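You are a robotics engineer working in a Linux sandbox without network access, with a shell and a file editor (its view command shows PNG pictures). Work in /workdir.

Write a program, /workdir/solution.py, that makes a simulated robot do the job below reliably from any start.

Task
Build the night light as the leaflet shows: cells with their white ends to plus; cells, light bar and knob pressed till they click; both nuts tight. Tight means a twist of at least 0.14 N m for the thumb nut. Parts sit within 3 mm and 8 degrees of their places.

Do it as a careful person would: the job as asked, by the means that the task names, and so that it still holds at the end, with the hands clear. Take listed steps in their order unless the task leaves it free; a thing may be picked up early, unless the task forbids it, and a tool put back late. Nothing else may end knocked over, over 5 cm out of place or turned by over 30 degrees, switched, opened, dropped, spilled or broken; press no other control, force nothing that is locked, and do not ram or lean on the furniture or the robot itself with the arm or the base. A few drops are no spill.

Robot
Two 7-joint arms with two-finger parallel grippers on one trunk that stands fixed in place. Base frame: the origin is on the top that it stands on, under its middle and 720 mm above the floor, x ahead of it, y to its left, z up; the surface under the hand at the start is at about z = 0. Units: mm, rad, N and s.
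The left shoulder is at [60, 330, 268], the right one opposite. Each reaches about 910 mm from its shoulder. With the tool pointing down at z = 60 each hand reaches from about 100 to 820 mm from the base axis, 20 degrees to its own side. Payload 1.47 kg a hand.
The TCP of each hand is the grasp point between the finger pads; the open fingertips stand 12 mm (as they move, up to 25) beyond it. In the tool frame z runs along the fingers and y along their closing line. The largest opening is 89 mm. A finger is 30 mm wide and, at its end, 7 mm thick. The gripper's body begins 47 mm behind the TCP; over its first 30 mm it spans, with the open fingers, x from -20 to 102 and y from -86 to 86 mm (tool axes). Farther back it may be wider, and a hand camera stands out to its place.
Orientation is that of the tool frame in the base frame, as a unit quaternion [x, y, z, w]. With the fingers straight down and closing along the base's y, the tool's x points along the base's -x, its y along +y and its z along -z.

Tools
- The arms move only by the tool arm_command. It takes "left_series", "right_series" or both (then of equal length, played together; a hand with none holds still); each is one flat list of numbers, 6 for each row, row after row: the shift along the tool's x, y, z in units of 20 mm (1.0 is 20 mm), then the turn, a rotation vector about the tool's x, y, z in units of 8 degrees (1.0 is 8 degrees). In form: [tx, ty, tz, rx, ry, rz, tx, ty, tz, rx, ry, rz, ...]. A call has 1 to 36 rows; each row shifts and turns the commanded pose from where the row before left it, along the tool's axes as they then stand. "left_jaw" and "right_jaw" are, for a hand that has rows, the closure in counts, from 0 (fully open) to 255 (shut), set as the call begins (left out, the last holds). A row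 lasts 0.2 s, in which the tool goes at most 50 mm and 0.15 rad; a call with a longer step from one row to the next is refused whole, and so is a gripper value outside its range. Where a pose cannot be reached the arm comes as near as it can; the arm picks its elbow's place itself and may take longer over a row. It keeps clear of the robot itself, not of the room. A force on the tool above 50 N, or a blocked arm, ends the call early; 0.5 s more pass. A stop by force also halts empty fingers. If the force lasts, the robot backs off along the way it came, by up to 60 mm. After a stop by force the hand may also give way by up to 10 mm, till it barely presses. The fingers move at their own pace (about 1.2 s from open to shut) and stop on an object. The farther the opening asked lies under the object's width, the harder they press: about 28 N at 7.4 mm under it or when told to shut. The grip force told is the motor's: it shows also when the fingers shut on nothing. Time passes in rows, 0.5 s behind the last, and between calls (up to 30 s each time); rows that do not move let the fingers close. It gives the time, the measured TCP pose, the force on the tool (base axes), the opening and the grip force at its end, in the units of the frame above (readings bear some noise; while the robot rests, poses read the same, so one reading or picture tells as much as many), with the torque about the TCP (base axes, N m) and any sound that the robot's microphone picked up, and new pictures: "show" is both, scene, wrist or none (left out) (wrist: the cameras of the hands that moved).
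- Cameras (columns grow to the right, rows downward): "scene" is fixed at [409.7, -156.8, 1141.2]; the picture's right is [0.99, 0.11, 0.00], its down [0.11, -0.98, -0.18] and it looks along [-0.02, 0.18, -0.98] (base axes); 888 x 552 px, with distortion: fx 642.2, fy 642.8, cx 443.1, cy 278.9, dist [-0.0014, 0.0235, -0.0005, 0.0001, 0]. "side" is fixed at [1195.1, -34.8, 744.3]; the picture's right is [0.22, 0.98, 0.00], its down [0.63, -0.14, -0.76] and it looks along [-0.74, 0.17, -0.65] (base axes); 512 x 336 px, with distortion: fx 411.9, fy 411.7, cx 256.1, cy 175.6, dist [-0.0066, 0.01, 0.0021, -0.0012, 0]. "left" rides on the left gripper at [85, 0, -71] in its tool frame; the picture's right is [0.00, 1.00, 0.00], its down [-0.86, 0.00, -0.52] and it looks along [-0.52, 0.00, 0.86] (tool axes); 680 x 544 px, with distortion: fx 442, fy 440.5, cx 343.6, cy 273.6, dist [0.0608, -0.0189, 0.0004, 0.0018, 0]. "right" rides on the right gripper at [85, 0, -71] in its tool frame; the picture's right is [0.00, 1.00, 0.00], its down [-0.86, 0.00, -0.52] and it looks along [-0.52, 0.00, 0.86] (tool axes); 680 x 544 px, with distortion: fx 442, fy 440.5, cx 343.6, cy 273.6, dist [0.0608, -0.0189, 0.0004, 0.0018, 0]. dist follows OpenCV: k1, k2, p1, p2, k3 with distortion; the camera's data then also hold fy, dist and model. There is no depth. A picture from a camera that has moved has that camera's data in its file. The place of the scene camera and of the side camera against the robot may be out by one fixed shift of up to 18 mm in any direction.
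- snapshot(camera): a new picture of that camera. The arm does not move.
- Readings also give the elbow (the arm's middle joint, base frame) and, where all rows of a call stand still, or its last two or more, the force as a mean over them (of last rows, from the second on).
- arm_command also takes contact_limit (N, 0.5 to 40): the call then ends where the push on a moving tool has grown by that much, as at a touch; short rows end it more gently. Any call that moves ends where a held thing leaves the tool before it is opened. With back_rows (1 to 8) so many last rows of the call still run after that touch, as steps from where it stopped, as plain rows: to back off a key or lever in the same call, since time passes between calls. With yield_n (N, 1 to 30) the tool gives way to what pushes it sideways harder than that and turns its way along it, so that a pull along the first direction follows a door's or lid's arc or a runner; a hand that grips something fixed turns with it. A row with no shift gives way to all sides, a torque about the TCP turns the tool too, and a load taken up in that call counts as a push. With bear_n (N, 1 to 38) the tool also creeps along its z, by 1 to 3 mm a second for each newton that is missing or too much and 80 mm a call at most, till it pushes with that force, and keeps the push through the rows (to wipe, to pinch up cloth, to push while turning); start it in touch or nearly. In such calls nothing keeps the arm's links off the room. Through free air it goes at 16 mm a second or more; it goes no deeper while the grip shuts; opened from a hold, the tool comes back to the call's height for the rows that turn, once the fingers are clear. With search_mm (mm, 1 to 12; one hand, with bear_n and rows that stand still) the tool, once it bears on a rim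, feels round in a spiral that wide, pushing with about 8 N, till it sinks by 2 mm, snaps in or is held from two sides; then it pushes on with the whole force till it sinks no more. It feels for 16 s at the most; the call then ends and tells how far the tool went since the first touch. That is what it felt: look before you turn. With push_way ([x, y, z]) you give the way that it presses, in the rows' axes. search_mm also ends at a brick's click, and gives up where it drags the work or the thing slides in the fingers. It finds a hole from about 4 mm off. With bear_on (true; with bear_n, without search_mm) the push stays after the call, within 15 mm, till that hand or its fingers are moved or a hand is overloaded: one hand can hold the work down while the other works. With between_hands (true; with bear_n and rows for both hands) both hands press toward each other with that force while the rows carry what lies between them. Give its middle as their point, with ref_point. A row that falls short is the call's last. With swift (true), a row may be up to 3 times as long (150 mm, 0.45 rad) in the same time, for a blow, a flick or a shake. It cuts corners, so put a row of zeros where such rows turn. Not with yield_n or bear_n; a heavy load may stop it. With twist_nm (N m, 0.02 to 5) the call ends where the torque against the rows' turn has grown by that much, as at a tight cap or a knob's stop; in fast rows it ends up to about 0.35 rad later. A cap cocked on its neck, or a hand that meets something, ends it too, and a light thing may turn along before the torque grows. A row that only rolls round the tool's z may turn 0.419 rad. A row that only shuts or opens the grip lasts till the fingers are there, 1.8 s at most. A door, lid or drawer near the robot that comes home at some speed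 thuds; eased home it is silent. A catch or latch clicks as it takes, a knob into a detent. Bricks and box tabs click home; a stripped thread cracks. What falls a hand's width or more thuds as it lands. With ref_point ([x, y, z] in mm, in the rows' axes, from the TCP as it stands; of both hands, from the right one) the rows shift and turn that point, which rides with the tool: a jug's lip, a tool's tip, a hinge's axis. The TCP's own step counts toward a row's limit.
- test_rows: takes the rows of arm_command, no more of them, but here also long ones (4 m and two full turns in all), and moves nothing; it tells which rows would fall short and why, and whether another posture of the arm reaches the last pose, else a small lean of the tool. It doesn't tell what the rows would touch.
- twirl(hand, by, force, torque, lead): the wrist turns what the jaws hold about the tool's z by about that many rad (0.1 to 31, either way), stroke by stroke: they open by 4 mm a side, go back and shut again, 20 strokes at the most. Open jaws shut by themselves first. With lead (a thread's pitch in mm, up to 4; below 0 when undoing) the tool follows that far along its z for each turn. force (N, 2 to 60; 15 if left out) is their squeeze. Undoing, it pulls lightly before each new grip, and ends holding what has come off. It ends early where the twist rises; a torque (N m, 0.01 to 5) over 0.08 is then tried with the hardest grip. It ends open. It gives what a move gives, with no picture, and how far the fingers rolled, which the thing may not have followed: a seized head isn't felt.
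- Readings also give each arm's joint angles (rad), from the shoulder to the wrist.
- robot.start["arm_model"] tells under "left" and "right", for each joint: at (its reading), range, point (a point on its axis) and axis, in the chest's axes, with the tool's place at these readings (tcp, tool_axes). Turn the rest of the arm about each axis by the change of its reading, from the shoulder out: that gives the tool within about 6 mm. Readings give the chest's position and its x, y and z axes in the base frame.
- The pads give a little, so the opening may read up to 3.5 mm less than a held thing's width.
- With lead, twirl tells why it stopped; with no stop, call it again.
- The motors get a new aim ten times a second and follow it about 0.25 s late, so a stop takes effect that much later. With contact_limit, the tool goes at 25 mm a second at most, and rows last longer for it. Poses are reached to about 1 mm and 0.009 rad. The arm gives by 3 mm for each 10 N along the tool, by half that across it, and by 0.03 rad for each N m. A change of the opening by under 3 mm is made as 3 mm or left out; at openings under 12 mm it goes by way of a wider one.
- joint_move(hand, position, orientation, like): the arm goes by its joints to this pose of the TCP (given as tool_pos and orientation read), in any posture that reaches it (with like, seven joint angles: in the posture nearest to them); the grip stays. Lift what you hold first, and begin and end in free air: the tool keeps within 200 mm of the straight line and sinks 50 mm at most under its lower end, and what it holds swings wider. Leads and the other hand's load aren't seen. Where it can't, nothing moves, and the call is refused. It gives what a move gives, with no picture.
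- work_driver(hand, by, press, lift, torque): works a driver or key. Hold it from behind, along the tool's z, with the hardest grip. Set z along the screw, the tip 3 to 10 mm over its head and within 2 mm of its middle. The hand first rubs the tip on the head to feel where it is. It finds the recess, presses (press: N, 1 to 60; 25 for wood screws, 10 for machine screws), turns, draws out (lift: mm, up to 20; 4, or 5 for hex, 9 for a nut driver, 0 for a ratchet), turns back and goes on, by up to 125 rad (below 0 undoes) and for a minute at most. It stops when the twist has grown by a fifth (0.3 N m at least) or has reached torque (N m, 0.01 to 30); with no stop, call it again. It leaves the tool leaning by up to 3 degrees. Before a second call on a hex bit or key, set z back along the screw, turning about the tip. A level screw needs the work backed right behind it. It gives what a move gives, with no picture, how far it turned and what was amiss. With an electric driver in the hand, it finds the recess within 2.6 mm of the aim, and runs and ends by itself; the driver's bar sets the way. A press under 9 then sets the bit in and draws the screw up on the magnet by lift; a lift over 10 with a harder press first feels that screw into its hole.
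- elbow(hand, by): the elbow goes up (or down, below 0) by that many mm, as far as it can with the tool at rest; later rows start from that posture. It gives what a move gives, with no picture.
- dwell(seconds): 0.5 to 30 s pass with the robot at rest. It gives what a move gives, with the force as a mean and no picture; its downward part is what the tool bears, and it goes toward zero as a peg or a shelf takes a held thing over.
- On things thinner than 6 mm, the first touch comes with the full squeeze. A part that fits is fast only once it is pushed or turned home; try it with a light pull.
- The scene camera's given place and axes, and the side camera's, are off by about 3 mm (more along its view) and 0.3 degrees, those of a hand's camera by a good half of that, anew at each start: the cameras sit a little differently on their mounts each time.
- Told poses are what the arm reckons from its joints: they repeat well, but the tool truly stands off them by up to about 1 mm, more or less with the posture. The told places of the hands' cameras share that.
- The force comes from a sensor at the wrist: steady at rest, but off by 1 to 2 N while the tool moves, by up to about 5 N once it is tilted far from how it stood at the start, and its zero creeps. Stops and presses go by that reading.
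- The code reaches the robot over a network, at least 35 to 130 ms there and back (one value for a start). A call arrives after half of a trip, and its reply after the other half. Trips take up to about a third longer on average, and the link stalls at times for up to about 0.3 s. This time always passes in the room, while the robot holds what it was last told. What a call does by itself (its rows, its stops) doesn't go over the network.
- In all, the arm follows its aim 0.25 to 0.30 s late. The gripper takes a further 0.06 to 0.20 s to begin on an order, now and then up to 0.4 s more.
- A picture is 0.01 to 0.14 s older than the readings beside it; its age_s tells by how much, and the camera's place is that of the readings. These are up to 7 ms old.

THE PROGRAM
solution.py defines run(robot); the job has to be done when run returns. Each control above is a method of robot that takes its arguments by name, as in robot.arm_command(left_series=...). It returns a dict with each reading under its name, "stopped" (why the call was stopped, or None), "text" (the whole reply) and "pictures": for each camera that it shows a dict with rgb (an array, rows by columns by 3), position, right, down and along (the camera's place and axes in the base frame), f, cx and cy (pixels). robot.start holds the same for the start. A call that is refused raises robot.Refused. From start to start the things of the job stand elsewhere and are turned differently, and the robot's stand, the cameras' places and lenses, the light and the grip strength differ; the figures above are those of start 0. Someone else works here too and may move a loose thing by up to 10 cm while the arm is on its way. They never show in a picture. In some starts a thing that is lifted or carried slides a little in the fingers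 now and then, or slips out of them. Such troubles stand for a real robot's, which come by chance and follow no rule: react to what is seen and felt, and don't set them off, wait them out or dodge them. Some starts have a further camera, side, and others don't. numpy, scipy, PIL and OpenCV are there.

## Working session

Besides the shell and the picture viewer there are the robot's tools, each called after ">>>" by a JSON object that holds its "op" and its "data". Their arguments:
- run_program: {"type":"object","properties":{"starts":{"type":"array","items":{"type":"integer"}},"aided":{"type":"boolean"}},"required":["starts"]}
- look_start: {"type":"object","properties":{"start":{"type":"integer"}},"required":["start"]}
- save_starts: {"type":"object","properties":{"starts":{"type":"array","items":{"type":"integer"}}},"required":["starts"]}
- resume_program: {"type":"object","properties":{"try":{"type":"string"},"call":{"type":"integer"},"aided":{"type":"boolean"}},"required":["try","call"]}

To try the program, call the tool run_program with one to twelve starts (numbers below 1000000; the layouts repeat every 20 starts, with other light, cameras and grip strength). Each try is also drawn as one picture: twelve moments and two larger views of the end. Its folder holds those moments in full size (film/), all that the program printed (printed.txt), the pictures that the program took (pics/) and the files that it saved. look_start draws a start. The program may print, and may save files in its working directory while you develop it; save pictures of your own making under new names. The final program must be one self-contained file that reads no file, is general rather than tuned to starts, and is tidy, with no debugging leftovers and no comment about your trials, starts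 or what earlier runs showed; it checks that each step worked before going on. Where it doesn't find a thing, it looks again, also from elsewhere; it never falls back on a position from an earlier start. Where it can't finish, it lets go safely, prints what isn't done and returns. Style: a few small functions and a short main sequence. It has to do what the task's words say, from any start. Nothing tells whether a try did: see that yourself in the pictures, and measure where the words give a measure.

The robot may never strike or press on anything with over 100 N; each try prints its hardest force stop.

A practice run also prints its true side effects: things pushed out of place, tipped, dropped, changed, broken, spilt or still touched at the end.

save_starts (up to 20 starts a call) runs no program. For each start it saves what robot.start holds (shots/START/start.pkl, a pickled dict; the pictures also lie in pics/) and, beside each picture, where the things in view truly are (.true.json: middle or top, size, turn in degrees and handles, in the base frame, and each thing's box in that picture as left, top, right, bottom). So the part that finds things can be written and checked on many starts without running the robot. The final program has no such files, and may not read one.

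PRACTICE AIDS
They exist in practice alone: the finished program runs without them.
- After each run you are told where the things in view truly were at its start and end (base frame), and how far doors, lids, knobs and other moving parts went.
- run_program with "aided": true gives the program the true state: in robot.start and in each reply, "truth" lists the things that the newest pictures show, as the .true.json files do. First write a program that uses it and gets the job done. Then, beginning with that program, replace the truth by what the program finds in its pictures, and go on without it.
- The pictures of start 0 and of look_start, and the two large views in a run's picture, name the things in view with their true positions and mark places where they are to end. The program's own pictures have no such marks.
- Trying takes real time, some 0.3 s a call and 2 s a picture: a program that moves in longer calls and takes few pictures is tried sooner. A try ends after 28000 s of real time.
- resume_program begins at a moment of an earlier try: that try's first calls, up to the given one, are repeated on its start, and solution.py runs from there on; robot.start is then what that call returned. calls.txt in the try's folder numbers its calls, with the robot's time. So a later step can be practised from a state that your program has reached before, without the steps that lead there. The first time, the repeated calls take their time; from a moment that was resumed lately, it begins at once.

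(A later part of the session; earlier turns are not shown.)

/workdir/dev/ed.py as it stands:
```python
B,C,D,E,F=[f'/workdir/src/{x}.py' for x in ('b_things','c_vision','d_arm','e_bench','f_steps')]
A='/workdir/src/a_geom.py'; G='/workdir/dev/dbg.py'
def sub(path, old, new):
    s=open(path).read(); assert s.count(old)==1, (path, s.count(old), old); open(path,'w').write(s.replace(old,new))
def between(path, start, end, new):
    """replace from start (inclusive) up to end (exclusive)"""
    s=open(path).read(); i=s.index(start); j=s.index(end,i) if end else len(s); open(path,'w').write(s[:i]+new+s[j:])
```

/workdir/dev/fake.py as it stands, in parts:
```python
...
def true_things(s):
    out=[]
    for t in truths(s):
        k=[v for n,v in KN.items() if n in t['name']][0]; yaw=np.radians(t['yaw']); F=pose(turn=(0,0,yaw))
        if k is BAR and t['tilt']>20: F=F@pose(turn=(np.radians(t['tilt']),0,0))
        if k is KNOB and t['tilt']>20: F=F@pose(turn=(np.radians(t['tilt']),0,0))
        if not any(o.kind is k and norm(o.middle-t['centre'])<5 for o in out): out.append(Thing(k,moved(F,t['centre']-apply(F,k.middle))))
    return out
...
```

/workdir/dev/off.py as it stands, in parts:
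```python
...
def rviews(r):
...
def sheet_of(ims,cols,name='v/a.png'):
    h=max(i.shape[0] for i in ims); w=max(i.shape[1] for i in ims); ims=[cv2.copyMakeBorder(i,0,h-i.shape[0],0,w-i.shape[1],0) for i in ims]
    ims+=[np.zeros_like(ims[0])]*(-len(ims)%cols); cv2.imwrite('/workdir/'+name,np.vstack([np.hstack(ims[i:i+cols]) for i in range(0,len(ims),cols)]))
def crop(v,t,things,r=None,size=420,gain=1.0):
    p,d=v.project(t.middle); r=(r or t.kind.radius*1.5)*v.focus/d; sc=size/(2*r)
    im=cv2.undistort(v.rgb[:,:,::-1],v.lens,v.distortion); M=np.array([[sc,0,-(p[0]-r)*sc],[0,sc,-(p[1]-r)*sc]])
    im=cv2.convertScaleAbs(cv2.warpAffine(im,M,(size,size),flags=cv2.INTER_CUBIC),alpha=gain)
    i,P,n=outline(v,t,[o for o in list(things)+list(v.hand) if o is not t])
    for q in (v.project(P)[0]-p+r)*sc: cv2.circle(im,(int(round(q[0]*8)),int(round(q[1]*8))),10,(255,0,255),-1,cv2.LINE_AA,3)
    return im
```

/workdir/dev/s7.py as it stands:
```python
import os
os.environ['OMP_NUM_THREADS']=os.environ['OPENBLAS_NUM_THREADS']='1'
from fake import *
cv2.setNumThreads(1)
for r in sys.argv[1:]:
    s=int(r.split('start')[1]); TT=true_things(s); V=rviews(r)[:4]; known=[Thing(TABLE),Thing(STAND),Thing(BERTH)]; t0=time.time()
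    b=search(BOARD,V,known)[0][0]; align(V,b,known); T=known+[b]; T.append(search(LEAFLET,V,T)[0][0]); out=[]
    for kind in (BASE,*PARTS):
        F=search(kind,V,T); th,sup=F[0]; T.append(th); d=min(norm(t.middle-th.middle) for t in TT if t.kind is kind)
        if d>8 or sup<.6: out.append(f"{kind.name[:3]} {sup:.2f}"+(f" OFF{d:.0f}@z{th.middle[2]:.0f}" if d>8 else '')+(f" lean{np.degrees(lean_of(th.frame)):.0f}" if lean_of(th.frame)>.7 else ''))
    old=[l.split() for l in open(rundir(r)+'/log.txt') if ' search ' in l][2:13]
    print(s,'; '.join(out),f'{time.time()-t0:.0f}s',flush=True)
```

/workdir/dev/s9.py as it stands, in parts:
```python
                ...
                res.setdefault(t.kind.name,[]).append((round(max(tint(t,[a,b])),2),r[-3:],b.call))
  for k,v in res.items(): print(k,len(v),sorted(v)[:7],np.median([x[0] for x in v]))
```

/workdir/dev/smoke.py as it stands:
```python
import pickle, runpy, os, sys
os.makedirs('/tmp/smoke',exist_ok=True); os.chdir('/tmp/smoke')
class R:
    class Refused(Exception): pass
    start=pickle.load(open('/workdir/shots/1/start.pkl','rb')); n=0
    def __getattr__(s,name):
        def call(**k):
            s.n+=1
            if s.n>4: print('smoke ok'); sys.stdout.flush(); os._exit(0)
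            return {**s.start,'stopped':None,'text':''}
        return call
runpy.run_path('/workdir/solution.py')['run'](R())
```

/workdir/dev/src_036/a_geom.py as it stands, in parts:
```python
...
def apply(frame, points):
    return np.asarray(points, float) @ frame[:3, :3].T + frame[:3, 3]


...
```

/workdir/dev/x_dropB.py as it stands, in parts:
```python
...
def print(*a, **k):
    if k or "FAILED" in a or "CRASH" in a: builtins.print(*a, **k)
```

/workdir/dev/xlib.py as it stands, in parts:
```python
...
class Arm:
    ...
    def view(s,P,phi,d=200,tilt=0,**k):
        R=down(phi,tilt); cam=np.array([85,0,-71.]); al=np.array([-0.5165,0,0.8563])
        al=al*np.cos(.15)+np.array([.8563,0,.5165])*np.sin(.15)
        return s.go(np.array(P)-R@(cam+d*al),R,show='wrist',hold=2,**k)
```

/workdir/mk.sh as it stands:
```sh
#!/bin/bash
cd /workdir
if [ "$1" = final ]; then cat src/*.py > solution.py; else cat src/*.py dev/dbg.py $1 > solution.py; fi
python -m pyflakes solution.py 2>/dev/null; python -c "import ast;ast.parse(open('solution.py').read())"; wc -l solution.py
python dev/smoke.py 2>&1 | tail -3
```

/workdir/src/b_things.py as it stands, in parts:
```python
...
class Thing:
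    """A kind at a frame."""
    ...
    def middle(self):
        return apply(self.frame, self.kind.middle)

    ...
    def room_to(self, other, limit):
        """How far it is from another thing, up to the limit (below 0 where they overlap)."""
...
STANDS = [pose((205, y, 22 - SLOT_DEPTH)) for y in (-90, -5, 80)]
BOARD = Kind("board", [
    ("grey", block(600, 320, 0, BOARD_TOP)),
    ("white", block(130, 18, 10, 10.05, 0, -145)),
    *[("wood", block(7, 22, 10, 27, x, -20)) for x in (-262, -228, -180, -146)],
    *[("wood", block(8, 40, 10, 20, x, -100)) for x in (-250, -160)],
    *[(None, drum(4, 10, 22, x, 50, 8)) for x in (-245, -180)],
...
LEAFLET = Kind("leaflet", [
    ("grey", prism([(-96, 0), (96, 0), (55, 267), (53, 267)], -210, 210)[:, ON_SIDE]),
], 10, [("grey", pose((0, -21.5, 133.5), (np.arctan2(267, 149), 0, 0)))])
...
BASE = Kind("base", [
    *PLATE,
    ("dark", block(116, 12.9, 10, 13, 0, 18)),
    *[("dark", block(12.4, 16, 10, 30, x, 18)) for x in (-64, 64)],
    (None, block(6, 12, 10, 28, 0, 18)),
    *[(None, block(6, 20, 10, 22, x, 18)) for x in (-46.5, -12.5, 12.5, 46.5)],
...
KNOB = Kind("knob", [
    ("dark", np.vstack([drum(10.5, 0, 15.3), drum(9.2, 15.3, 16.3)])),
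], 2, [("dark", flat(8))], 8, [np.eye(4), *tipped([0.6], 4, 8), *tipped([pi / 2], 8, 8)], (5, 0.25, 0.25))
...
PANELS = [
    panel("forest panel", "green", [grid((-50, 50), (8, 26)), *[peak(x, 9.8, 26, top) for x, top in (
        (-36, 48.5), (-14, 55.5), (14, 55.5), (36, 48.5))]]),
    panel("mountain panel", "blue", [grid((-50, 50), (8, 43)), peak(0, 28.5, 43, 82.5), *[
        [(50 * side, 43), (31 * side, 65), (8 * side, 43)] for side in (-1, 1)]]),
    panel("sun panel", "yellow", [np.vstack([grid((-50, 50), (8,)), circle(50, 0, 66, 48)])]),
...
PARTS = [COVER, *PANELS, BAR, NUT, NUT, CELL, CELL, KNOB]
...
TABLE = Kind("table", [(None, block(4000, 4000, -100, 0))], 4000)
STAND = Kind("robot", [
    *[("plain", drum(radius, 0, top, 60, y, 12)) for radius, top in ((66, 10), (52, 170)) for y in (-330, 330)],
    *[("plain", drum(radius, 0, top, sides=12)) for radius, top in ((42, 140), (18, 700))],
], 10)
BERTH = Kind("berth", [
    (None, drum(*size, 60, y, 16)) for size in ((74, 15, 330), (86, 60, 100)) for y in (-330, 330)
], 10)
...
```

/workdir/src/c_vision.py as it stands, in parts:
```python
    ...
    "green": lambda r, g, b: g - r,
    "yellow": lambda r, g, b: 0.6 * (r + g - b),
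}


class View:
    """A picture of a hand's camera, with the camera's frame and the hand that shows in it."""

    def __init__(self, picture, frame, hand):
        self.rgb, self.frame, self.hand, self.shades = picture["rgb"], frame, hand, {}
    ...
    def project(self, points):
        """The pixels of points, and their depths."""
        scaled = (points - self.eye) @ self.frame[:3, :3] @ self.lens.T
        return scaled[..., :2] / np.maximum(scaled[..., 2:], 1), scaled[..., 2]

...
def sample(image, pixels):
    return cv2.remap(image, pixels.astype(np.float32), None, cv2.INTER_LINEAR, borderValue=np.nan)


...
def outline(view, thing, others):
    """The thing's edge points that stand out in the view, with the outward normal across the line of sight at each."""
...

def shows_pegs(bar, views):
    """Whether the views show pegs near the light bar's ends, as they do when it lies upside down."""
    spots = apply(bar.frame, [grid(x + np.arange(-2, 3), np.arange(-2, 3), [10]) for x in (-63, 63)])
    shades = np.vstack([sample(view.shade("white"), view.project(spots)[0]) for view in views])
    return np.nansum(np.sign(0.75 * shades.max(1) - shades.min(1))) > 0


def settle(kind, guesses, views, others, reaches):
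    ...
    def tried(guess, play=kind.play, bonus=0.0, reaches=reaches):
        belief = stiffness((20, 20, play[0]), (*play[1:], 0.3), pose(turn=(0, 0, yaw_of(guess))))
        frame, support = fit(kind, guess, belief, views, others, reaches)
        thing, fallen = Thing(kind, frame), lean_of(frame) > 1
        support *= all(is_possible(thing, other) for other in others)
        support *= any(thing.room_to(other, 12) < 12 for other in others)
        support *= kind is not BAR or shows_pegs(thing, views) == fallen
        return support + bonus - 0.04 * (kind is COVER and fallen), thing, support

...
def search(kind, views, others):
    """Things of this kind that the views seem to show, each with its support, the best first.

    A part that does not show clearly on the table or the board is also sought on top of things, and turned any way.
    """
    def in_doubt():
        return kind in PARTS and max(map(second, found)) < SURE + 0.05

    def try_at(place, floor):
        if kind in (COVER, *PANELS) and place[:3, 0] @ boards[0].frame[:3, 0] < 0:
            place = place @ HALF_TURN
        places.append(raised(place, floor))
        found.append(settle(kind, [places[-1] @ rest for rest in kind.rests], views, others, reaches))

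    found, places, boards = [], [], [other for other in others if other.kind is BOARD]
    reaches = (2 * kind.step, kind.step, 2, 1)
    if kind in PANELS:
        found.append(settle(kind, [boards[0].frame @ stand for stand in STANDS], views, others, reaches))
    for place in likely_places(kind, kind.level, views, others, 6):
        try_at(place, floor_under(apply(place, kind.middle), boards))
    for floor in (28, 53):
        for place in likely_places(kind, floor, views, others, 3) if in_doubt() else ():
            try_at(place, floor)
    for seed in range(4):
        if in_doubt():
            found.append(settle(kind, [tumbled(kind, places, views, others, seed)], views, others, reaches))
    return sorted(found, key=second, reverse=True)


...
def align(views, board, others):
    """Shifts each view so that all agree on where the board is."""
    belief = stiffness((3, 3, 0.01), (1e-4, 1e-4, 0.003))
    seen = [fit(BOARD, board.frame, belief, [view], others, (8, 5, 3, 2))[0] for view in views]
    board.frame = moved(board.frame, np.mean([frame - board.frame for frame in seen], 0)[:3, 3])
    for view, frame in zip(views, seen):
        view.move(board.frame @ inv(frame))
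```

```bash
cd /workdir/dev; sed -i 's/sorted(v)\[:7\]/sorted(v)[:24 if k=="cell" else 0]/' s9.py; python s9.py 2>&1 | sed 's/np.float64//g' | head -1 | tr -d "()'"
```

```text
cell 205 [0.84, 219, 214, 0.84, 219, 266, 0.87, 219, 318, 0.93, 175, 57, 0.96, 175, 65, 1.0, 219, 105, 1.01, 217, 53, 1.31, 231, 70, 1.32, 175, 83, 1.32, 175, 154, 1.33, 231, 25, 1.34, 174, 70, 1.34, 174, 86, 1.34, 231, 130, 1.34, 231, 149, 1.34, 232, 119, 1.34, 235, 70, 1.34, 236, 108, 1.35, 166, 78, 1.35, 166, 96, 1.35, 166, 168, 1.35, 173, 66, 1.35, 173, 131, 1.35, 174, 116] 1.39
```

```bash
cd /workdir; PYTHONPATH=dev python - <<'EOF'
from ed import *
sub(C,'''    "yellow": lambda r, g, b: 0.6 * (r + g - b),
}
''','''    "yellow": lambda r, g, b: 0.6 * (r + g - b),
}
HUES = {  # each is well above 1 on a thing of that colour
    "blue": lambda r, g, b: b / np.maximum(r, g),
    "green": lambda r, g, b: g / np.maximum(r, b),
    "yellow": lambda r, g, b: np.minimum(r, g) / b,
}
''')
sub(C,'''def shows_pegs(bar, views):''','''def shows_hue(thing, views):
    """Whether the thing, if it is of a bright colour, shows that in one view at least."""
    kind, shade = thing.kind, thing.kind.slices[0][0]
    inside = [0.7 * corners + 0.3 * corners.mean(0) for own, corners in zip(kind.shades, kind.corners) if own == shade]
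    colours = (sample(view.rgb, view.project(apply(thing.frame, [np.vstack(inside)]))[0]) for view in views)
    return shade not in HUES or any(np.percentile(HUES[shade](*colour.T + 1.0), 60) > 1.13 for colour in colours)


def shows_pegs(bar, views):''')
sub(C,'''        support *= any(thing.room_to(other, 12) < 12 for other in others)
''','''        support *= any(thing.room_to(other, 12) < 12 for other in others) and shows_hue(thing, views)
''')
sub(C,'[boards[0].frame @ stand for stand in STANDS]','[boards[0].frame @ STANDS[PANELS.index(kind)]]')
EOF
./mk.sh; cd dev; R=($(ls ../runs | grep -E '^0(29|34|36)_' | grep -Ev '220|160')); echo ${#R[@]}; (python s7.py ${R[@]:0:15} > /tmp/s1.txt 2>&1 &  python s7.py ${R[@]:15} > /tmp/s2.txt 2>&1; wait); cat /tmp/s1.txt /tmp/s2.txt | tr '\n' '|'
```

```text
1687 solution.py
smoke ok
32
163  27s|164  26s|166  25s|169 thu 0.75 OFF9@z38 lean180 35s|170  37s|172  25s|173  36s|174  28s|175  25s|176 kno 0.53 OFF9@z25 lean83 30s|177  32s|178 kno 0.50 OFF387@z64 lean96 35s|212  26s|213 kno 0.54 lean53 44s|214  29s|215  28s|216  26s|217  31s|218  25s|219  27s|222  26s|223  27s|224  28s|226  30s|228  31s|229  35s|230 kno 0.39 34s|231  25s|232  25s|233 lig 0.51 39s|235  28s|236  25s|
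```

```bash
cd /workdir/dev; cat > s8.py <<'EOF'
from fake import *
r='029_start178'; TT=true_things(178); V=rviews(r)[:4]; known=[Thing(TABLE),Thing(STAND),Thing(BERTH)]
b=search(BOARD,V,known)[0][0]; align(V,b,known); T=known+[b]; T.append(search(LEAFLET,V,T)[0][0])
for kind in (BASE,*PARTS[:-1]): T.append(search(kind,V,T)[0][0])
F=search(KNOB,V,T); print([t.middle.round() for t in TT if t.kind is KNOB])
for th,s in F[:5]: print(' ',th.middle.round(),round(s,2),[len(outline(v,th,T+v.hand)[0]) for v in V])
sheet_of([crop(v,th,T,50,350) for th,_ in F[:2] for v in V],4)
EOF
python s8.py
```

```text
[array([663.,  -4.,   8.])]
  [485. 334.  64.] 0.5 [0, 0, 45, 15]
  [ 500. -209.    8.] 0.44 [23, 29, 30, 0]
  [ 499. -204.   11.] 0.41 [23, 19, 30, 0]
  [397. 329.  20.] 0.34 [0, 0, 40, 0]
  [392. 320.  38.] 0.33 [0, 0, 42, 0]
```

View /workdir/v/a.png

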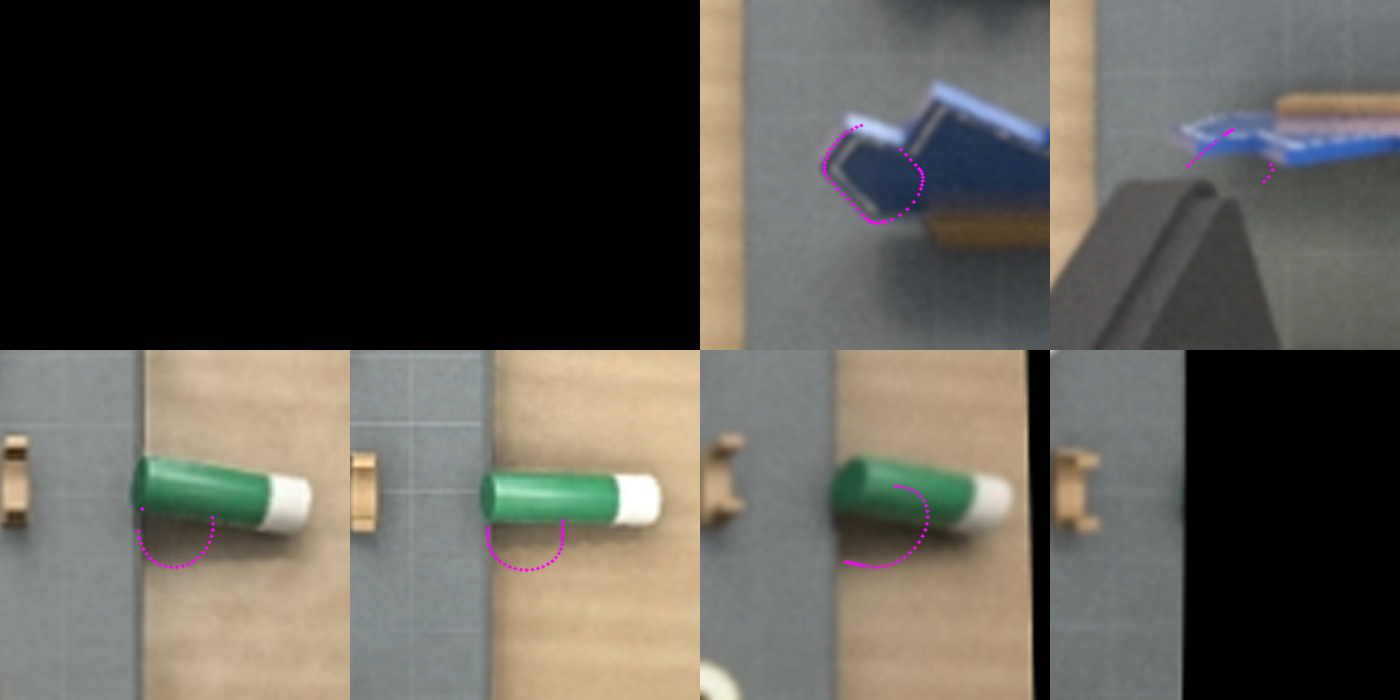

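```bash
cd /workdir; ls; wc -l src/*; cat mk.sh; ls dev
```

```text
dev
fk.sh
lg.sh
mk.sh
mont.py
pics
pr.sh
res.sh
runs
shots
solution.py
src
start0
tr.sh
truth.py
v
  104 src/a_geom.py
  229 src/b_things.py
  318 src/c_vision.py
  173 src/d_arm.py
  260 src/e_bench.py
  518 src/f_steps.py
 1602 total
#!/bin/bash
cd /workdir
if [ "$1" = final ]; then cat src/*.py > solution.py; else cat src/*.py dev/dbg.py $1 > solution.py; fi
python -m pyflakes solution.py 2>/dev/null; python -c "import ast;ast.parse(open('solution.py').read())"; wc -l solution.py
python dev/smoke.py 2>&1 | tail -3
a1.py
b1.py
base3.pkl
bias.py
bundle.pkl
c1.py
c2.py
col.pkl
dbg.py
ed.py
f1.py
f2.py
fake.py
final_033.py
fing.pkl
fk2.py
g1.py
g2.py
g3.py
h1.py
h2.py
h3.py
h4.py
ins.py
k1.py
k2.py
k3.py
k4.py
k5.py
k6.py
kin.py
l0.py
l1.py
l2.py
l3.py
l4.py
meas.py
mkstate.py
n1.py
n10.py
n11.py
n12.py
n13.py
n14.py
n2.py
n3.py
n4.py
n5.py
n6.py
n7.py
n8.py
n9.py
off.py
p1.py
p2.py
pf.py
r1.py
r2.py
r3.py
r4.py
r5.py
r6.py
r7.py
r8.py
r9.py
s1.py
s2.py
s3.py
s4.py
s5.py
s6.py
s7.py
s8.py
s9.py
smoke.py
src_036
src_before_tidy
surv41.pkl
surv42.pkl
surv45.pkl
surv46.pkl
surv48.pkl
surv50.pkl
surv51.pkl
surv54.pkl
surv55.pkl
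surv57.pkl
synth.py
t1.py
t2.py
t218.py
t3.py
t4.py
t5.py
t6.py
top.py
x1.py
x2.py
x3.py
x4.py
x5.py
x6.py
x7.py
x8.py
x_drop.py
x_dropA.py
x_dropB.py
x_ins.py
x_probe.py
x_r2.py
x_res.py
x_wedge.py
xlib.py
xlib2.py
```

```bash
cd /workdir; cat src/a_geom.py src/b_things.py
```

```text
"""Builds the night light kit: cells, light bar, cover, thumb nuts, knob and the three panels.

Every thing is a set of coloured convex solids. The hand cameras find it by its colours and fit its edges; grasps and
paths are chosen clear of all solids; each part is measured again in the fingers before it is put in its place.
Frames are 4x4 matrices in the robot's base frame; units are mm, rad and N.
"""
from collections import namedtuple
from functools import lru_cache
from itertools import product
from operator import itemgetter

import cv2
import numpy as np
from numpy import pi
from numpy.linalg import inv, norm
from scipy.ndimage import binary_dilation, distance_transform_edt
from scipy.spatial import ConvexHull
from scipy.spatial.distance import cdist
from scipy.spatial.transform import Rotation


# ---------------------------------------------------------------------------------------------------------- geometry

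first, second = itemgetter(0), itemgetter(1)


def pose(place=(0, 0, 0), turn=(0, 0, 0)):
    """The frame at a place, turned by a rotation vector."""
    frame = np.eye(4)
    frame[:3, :3], frame[:3, 3] = cv2.Rodrigues(np.array(turn, float))[0], place
    return frame


def turn_of(frame):
    return Rotation.from_matrix(frame[:3, :3]).as_rotvec()


def angle_between(one, other):
    return norm(turn_of(inv(one) @ other))


def apply(frame, points):
    return np.asarray(points, float) @ frame[:3, :3].T + frame[:3, 3]


def moved(frame, shift=(0, 0, 0), turn=(0, 0, 0)):
    """The frame shifted, and turned about its own origin, in the base's axes."""
    return pose(frame[:3, 3] + shift, turn) @ pose(-frame[:3, 3]) @ frame


def raised(frame, height):
    return moved(frame, (0, 0, height))


def downward(place, yaw, tilt=0.0):
    """A tool frame with the fingers down and the camera on the side that yaw points to; tilt raises the camera."""
    return pose(place, (0, 0, yaw)) @ pose(turn=(pi, 0, 0)) @ pose(turn=(0, tilt, 0))


def yaw_of(frame):
    """The heading of the frame's x axis, for an upright frame and for a downward one."""
    return np.arctan2(-frame[0, 1] * np.sign(frame[2, 2]), frame[1, 1] * np.sign(frame[2, 2]))


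def lean_of(frame):
    """The angle between the frame's z axis and straight up."""
    return np.arccos(np.clip(frame[2, 2], -1, 1))


def levelled(frame, middle, axis):
    """The frame turned about its x or z axis (0 or 2) through the middle, till y is level and the third axis is up."""
    turns = [pose(middle, np.eye(3)[axis] * angle) @ pose(-middle) for angle in np.arange(0, 2 * pi, 0.02)]
    return frame @ max(turns, key=lambda turn: (frame @ turn)[2, 2 - axis])


def grid(*axes):
    return np.stack(np.meshgrid(*axes, indexing="ij"), -1).reshape(-1, len(axes))


def prism(outline, low, high):
    return np.array([(x, y, z) for x, y in outline for z in (low, high)], float)


def block(length, width, low, high, x=0, y=0):
    return prism(grid((-0.5, 0.5), (-0.5, 0.5)) * (length, width) + (x, y), low, high)


def circle(radius, x=0, y=0, sides=20):
    angles = np.arange(sides) * 2 * pi / sides
    return np.column_stack([x + radius * np.cos(angles), y + radius * np.sin(angles)])


def drum(radius, low, high, x=0, y=0, sides=20):
    return prism(circle(radius, x, y, sides), low, high)


def rounded(length, width, radius):
    corners = grid((-1, 1), (-1, 1)) * (length / 2 - radius, width / 2 - radius)
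    return np.vstack([circle(radius, x, y, 8) for x, y in corners])


def sheet(outline, back=-2, front=2):
    """A flat upright piece whose outline is given in x and z."""
    return prism(outline, back, front)[:, [0, 2, 1]]


# ------------------------------------------------------------------------------------------------------------ things

class Kind:
    """A shape made of convex solids, each with the shade that it shows (None where its outline is of no use).

    It is searched for by its slices (shades and planes) at about the height level. rests are the frames in which it may
    lie, seen from an upright one on the same spot; play tells how far its height, roll and pitch may differ from those.
    """

    def __init__(self, name, solids, step, slices=(), level=0, rests=(np.eye(4),), play=(0.5, 1e-4, 1e-4), least=1):
        self.name, self.solids, self.step, self.least = name, solids, step, least
        self.slices, self.level, self.rests, self.play = slices, level, rests, play
        hulls = [ConvexHull(corners) for _, corners in solids]
        faces = [np.unique(hull.equations.round(5), axis=0) for hull in hulls]
        self.planes = np.array([np.resize(planes, (max(map(len, faces)), 4)) for planes in faces])
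        self.shades = np.array([str(shade) for shade, _ in solids])
        self.corners = [hull.points[hull.vertices] for hull in hulls]
        edges = [self.edge_points(hull) for hull in hulls]
        self.points, self.along, self.face_a, self.face_b = np.vstack(edges).transpose(1, 0, 2)
        self.point_shades = np.repeat(self.shades, [len(points) for points in edges])
        self.surface = np.vstack([self.points, *self.corners])
        self.middle, self.half = (self.surface.max(0) + self.surface.min(0)) / 2, np.ptp(self.surface, axis=0) / 2
        self.radius = norm(self.surface - self.middle, axis=1).max()

    def edge_points(self, hull):
        """Points along a solid's edges, each with its edge's direction and the normals of the faces that meet there."""
        rows = []
        for face, side in product(range(len(hull.simplices)), range(3)):
            other = hull.neighbors[face, side]
            normals = hull.equations[[face, other], :3]
            start, end = hull.points[np.delete(hull.simplices[face], side)]
            length = norm(end - start)
            if face < other and normals[0] @ normals[1] < 0.9999 and length > 0.5:
                count = max(self.least, round(length / self.step))
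                rows += [(start + (end - start) * (n + 0.5) / count, (end - start) / length, *normals)
                         for n in range(count)]
        return np.array(rows)

    def outside(self, points):
        """How far each point lies outside each solid (below 0 inside)."""
        return (np.tensordot(points, self.planes[..., :3], (1, 2)) + self.planes[..., 3]).max(-1)

    def crossed(self, eye, points, grown, which=slice(None)):
        """Whether the line from the eye to each point passes through one of the solids."""
        planes = self.planes[which]
        height = planes[..., :3] @ eye + planes[..., 3] - grown
        rate = np.tensordot(points - eye, planes[..., :3], (1, 2)) + 1e-9
        share = -height / rate
        enters, leaves = np.where(rate < 0, share, 0).max(-1), np.where(rate > 0, share, 1).min(-1)
        return ((enters > 0) & (enters < np.minimum(leaves, 1))).any(-1)


class Thing:
    """A kind at a frame."""

    def __init__(self, kind, frame=np.eye(4)):
        self.kind, self.frame = kind, frame

    @property
    def middle(self):
        return apply(self.frame, self.kind.middle)

    @property
    def surface(self):
        return apply(self.frame, self.kind.surface)

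    def local(self, points):
        return (points - self.frame[:3, 3]) @ self.frame[:3, :3]

    def room_to(self, other, limit):
        """How far it is from another thing, up to the limit (below 0 where they overlap)."""
        if norm(self.middle - other.middle) < self.kind.radius + other.kind.radius + limit:
            for one, two in ((self, other), (other, self)):
                points = two.local(one.surface)
                near = (abs(points - two.kind.middle) < two.kind.half + limit).all(1)
                limit = two.kind.outside(points[near]).min(initial=limit)
        return limit


def tipped(angles, headings, height):
    """Frames leant by the angles toward so many headings, about a point at that height."""
    return [pose((0, 0, height + 3), (-y, x, 0)) @ pose((0, 0, -height))
            for angle in angles for x, y in circle(angle, sides=headings)]


def overturned(middle, quarters, height):
    """The frame rolled by quarter turns about its x axis, with the point that was middle high now at that height."""
    return pose((0, 0, height), (quarters * pi / 2, 0, 0)) @ pose((0, 0, -middle))


def flat(height):
    return pose((0, 0, height))


def panel(name, shade, pieces):
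    solids = [(shade, sheet(piece)) for piece in [grid((-TAB / 2, TAB / 2), (0, SLOT_DEPTH)), *pieces]]
    face = pose((0, 0, 40), (pi / 2, 0, 0))
    return Kind(name, solids, 3, [(shade, face)], BOARD_TOP, play=(0.5, 0.02, 0.002), least=4)


def peak(x, half, foot, top):
    return [(x - half, foot), (x + half, foot), (x, top)]


HALF_TURN = pose(turn=(0, 0, pi))
BOTH_WAYS = [np.eye(4), HALF_TURN]
ON_SIDE = [2, 0, 1]
KNOB_FLIP, NUT_FLIP, BAR_FLIP = overturned(16.3, 2, 0), overturned(14, 2, 0), overturned(14.8, 2, 0)
COVER_FLIPS = [overturned(19, quarters, height) for quarters, height in ((1, 29.3), (2, 19), (3, 29.3))]
ON_END = [pose((0, 0, 24.4), (0, angle, 0)) @ flat(-6.9) for angle in (pi / 2, -pi / 2)]
LOOSELY = (8, 0.3, 0.3)
BOARD_TOP = 10
TAB, SLOT_DEPTH, LED_PITCH = 70, 8, 12
STANDS = [pose((205, y, 22 - SLOT_DEPTH)) for y in (-90, -5, 80)]

BOARD = Kind("board", [
    ("grey", block(600, 320, 0, BOARD_TOP)),
    ("white", block(130, 18, 10, 10.05, 0, -145)),
    *[("wood", block(7, 22, 10, 27, x, -20)) for x in (-262, -228, -180, -146)],
    *[("wood", block(8, 40, 10, 20, x, -100)) for x in (-250, -160)],
    *[(None, drum(4, 10, 22, x, 50, 8)) for x in (-245, -180)],
    *[("wood", apply(stand, block(60, 5, -4, SLOT_DEPTH, 0, side))) for stand in STANDS for side in (-4.8, 4.8)],
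], 8, [("grey", flat(10))], 0, BOTH_WAYS)

LEAFLET = Kind("leaflet", [
    ("grey", prism([(-96, 0), (96, 0), (55, 267), (53, 267)], -210, 210)[:, ON_SIDE]),
], 10, [("grey", pose((0, -21.5, 133.5), (np.arctan2(267, 149), 0, 0)))])

PLATE = [
    ("wood", prism(rounded(190, 94, 4), 0, 10)),
    *[(None, drum(2.5, 10, 58, x, 18, 8)) for x in (-84, 84)],
    ("white", drum(6.8, 10, 14, 0, -30)),
    (None, drum(3, 13, 22, 0, -30, 8)),
]

BASE = Kind("base", [
    *PLATE,
    ("dark", block(116, 12.9, 10, 13, 0, 18)),
    *[("dark", block(12.4, 16, 10, 30, x, 18)) for x in (-64, 64)],
    (None, block(6, 12, 10, 28, 0, 18)),
    *[(None, block(6, 20, 10, 22, x, 18)) for x in (-46.5, -12.5, 12.5, 46.5)],
    *[("white", block(8.9, 2.05, 10.1, 10.2, x, 1)) for x in (-46.5, -12.5, 12.5, 46.5)],
    *[("white", block(2.05, 8.9, 10.1, 10.2, x, 1)) for x in (-12.5, 46.5)],
], 3, [("wood", flat(10)), ("dark", flat(14))], BOARD_TOP, BOTH_WAYS, least=5)

COVER = Kind("cover", [
    ("wood", np.vstack([prism(rounded(190, 58.5, 2.5), 0, 37.3), prism(rounded(189, 57, 2.5), 37.3, 38)])),
    *[("dark", block(70.4, 4.3, 37.95, 38.05, 0, y)) for y in (-15, 0, 15)],
    *[("dark", drum(3.15, 37.95, 38.05, x, 0, 12)) for x in (-84, 84)],
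], 3, [("wood", flat(38)), ("dark", flat(38))], BOARD_TOP, [np.eye(4), *COVER_FLIPS], (0.5, 0.01, 0.01))

COVERED_BASE = Kind("base", PLATE + [(shade, corners + (0, 18, 10)) for shade, corners in COVER.solids], 3,
                    [("wood", flat(10)), ("wood", flat(48)), ("dark", flat(48))], BOARD_TOP, BOTH_WAYS, least=5)

BAR = Kind("light bar", [
    ("white", block(139.7, 35.8, 6.7, 13)),
    *[(None, block(4, 4, 0, 7, x)) for x in (-64, 64)],
    *[("yellow", block(4.4, 4.4, 13, 14.8, x, y)) for x, y in grid(np.arange(-3, 4) * LED_PITCH, (-13, 0, 13))],
], 3, [("white", flat(13))], 10, [np.eye(4), *tipped([0.3], 4, 10), BAR_FLIP], LOOSELY)

CELL = Kind("cell", [
    ("green", drum(6.8, -24.4, 12.2, 0, 6.9, 16)[:, ON_SIDE]),
    ("white", drum(7.0, 12.2, 24.4, 0, 6.9, 16)[:, ON_SIDE]),
], 2, [("green", flat(7)), ("white", flat(7))], 6, [np.eye(4), *tipped([0.25], 2, 7), *ON_END], LOOSELY)

KNOB = Kind("knob", [
    ("dark", np.vstack([drum(10.5, 0, 15.3), drum(9.2, 15.3, 16.3)])),
], 2, [("dark", flat(8))], 8, [np.eye(4), *tipped([0.6], 4, 8), *tipped([pi / 2], 8, 8)], (5, 0.25, 0.25))

NUT = Kind("thumb nut", [
    (None, np.vstack([drum(11, 5, 13.4), drum(10, 13.4, 14)])),
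    ("yellow", drum(11.3, 13.3, 13.4)),
    ("yellow", drum(10.3, 4.9, 5)),
    (None, drum(7, 0, 5, sides=10)),
    ("dark", drum(3.05, 13.95, 14.05, sides=12)),
], 2, [("yellow", flat(13.35))], 20, [flat(12), np.eye(4), NUT_FLIP, *tipped([0.9, pi / 2], 8, 7.5)], (3, 0.02, 0.02))

PANELS = [
    panel("forest panel", "green", [grid((-50, 50), (8, 26)), *[peak(x, 9.8, 26, top) for x, top in (
        (-36, 48.5), (-14, 55.5), (14, 55.5), (36, 48.5))]]),
    panel("mountain panel", "blue", [grid((-50, 50), (8, 43)), peak(0, 28.5, 43, 82.5), *[
        [(50 * side, 43), (31 * side, 65), (8 * side, 43)] for side in (-1, 1)]]),
    panel("sun panel", "yellow", [np.vstack([grid((-50, 50), (8,)), circle(50, 0, 66, 48)])]),
]
PARTS = [COVER, *PANELS, BAR, NUT, NUT, CELL, CELL, KNOB]
SMALL = [CELL, KNOB, NUT]

CLEARINGS = [Kind("clearing", [(None, drum(radius, BOARD_TOP + 5, 40))], 10) for radius in (45, 30, 15)]
UNSEEN = Kind("unseen", [(None, block(800, 1200, 0, 270, 515))], 20)
TABLE = Kind("table", [(None, block(4000, 4000, -100, 0))], 4000)
STAND = Kind("robot", [
    *[("plain", drum(radius, 0, top, 60, y, 12)) for radius, top in ((66, 10), (52, 170)) for y in (-330, 330)],
    *[("plain", drum(radius, 0, top, sides=12)) for radius, top in ((42, 140), (18, 700))],
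], 10)
BERTH = Kind("berth", [
    (None, drum(*size, 60, y, 16)) for size in ((74, 15, 330), (86, 60, 100)) for y in (-330, 330)
], 10)


def tip_reach(gap):
    """How far the fingertips stand beyond the TCP at this opening."""
    return np.sqrt(55 ** 2 - ((gap - 17.5) / 2) ** 2) - 29.7


def mirrored(solids):
    return [(shade, corners * (1, side, 1)) for shade, corners in solids for side in (-1, 1)]


OPEN = 88.9
OPEN_FINGERS = Kind("fingers", mirrored([
    ("dark", sheet(rounded(29.5, 34, 2.9) + (0, -5.5), 44.45, 46.4)),
    ("dark", sheet(rounded(31.2, 44, 2.9) + (0, -9.5), 46.15, 51.55)),
    ("dark", block(15.8, 6, -48, 1.2, 0, 55.25)),
]), 1.5)


@lru_cache(None)
def hand_kind(gap):
    """The gripper and its camera at this opening, in the tool frame."""
    tip, half = tip_reach(gap), gap / 2
    finger = np.vstack([sheet(rounded(31, 39, 3) + (0, tip - 19.3), half, half + 7),
                        block(16, 14, tip - 11, tip - 11, 0, half + 7),
                        block(20, 20, tip - 62, tip - 55, 0, half + 22)])
    knuckles = block(32, half + 42, -90, tip - 58, 0, half / 2 + 21)
    body = [block(58, 100, -160, -47, 8.5), block(72, 36, -105, -53, 66), block(40, 80, -125, -83, -38),
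            drum(50, -260, -160, sides=12)]
    return Kind("hand", mirrored([("dark", finger), (None, knuckles)]) + [(None, corners) for corners in body], 3)
```

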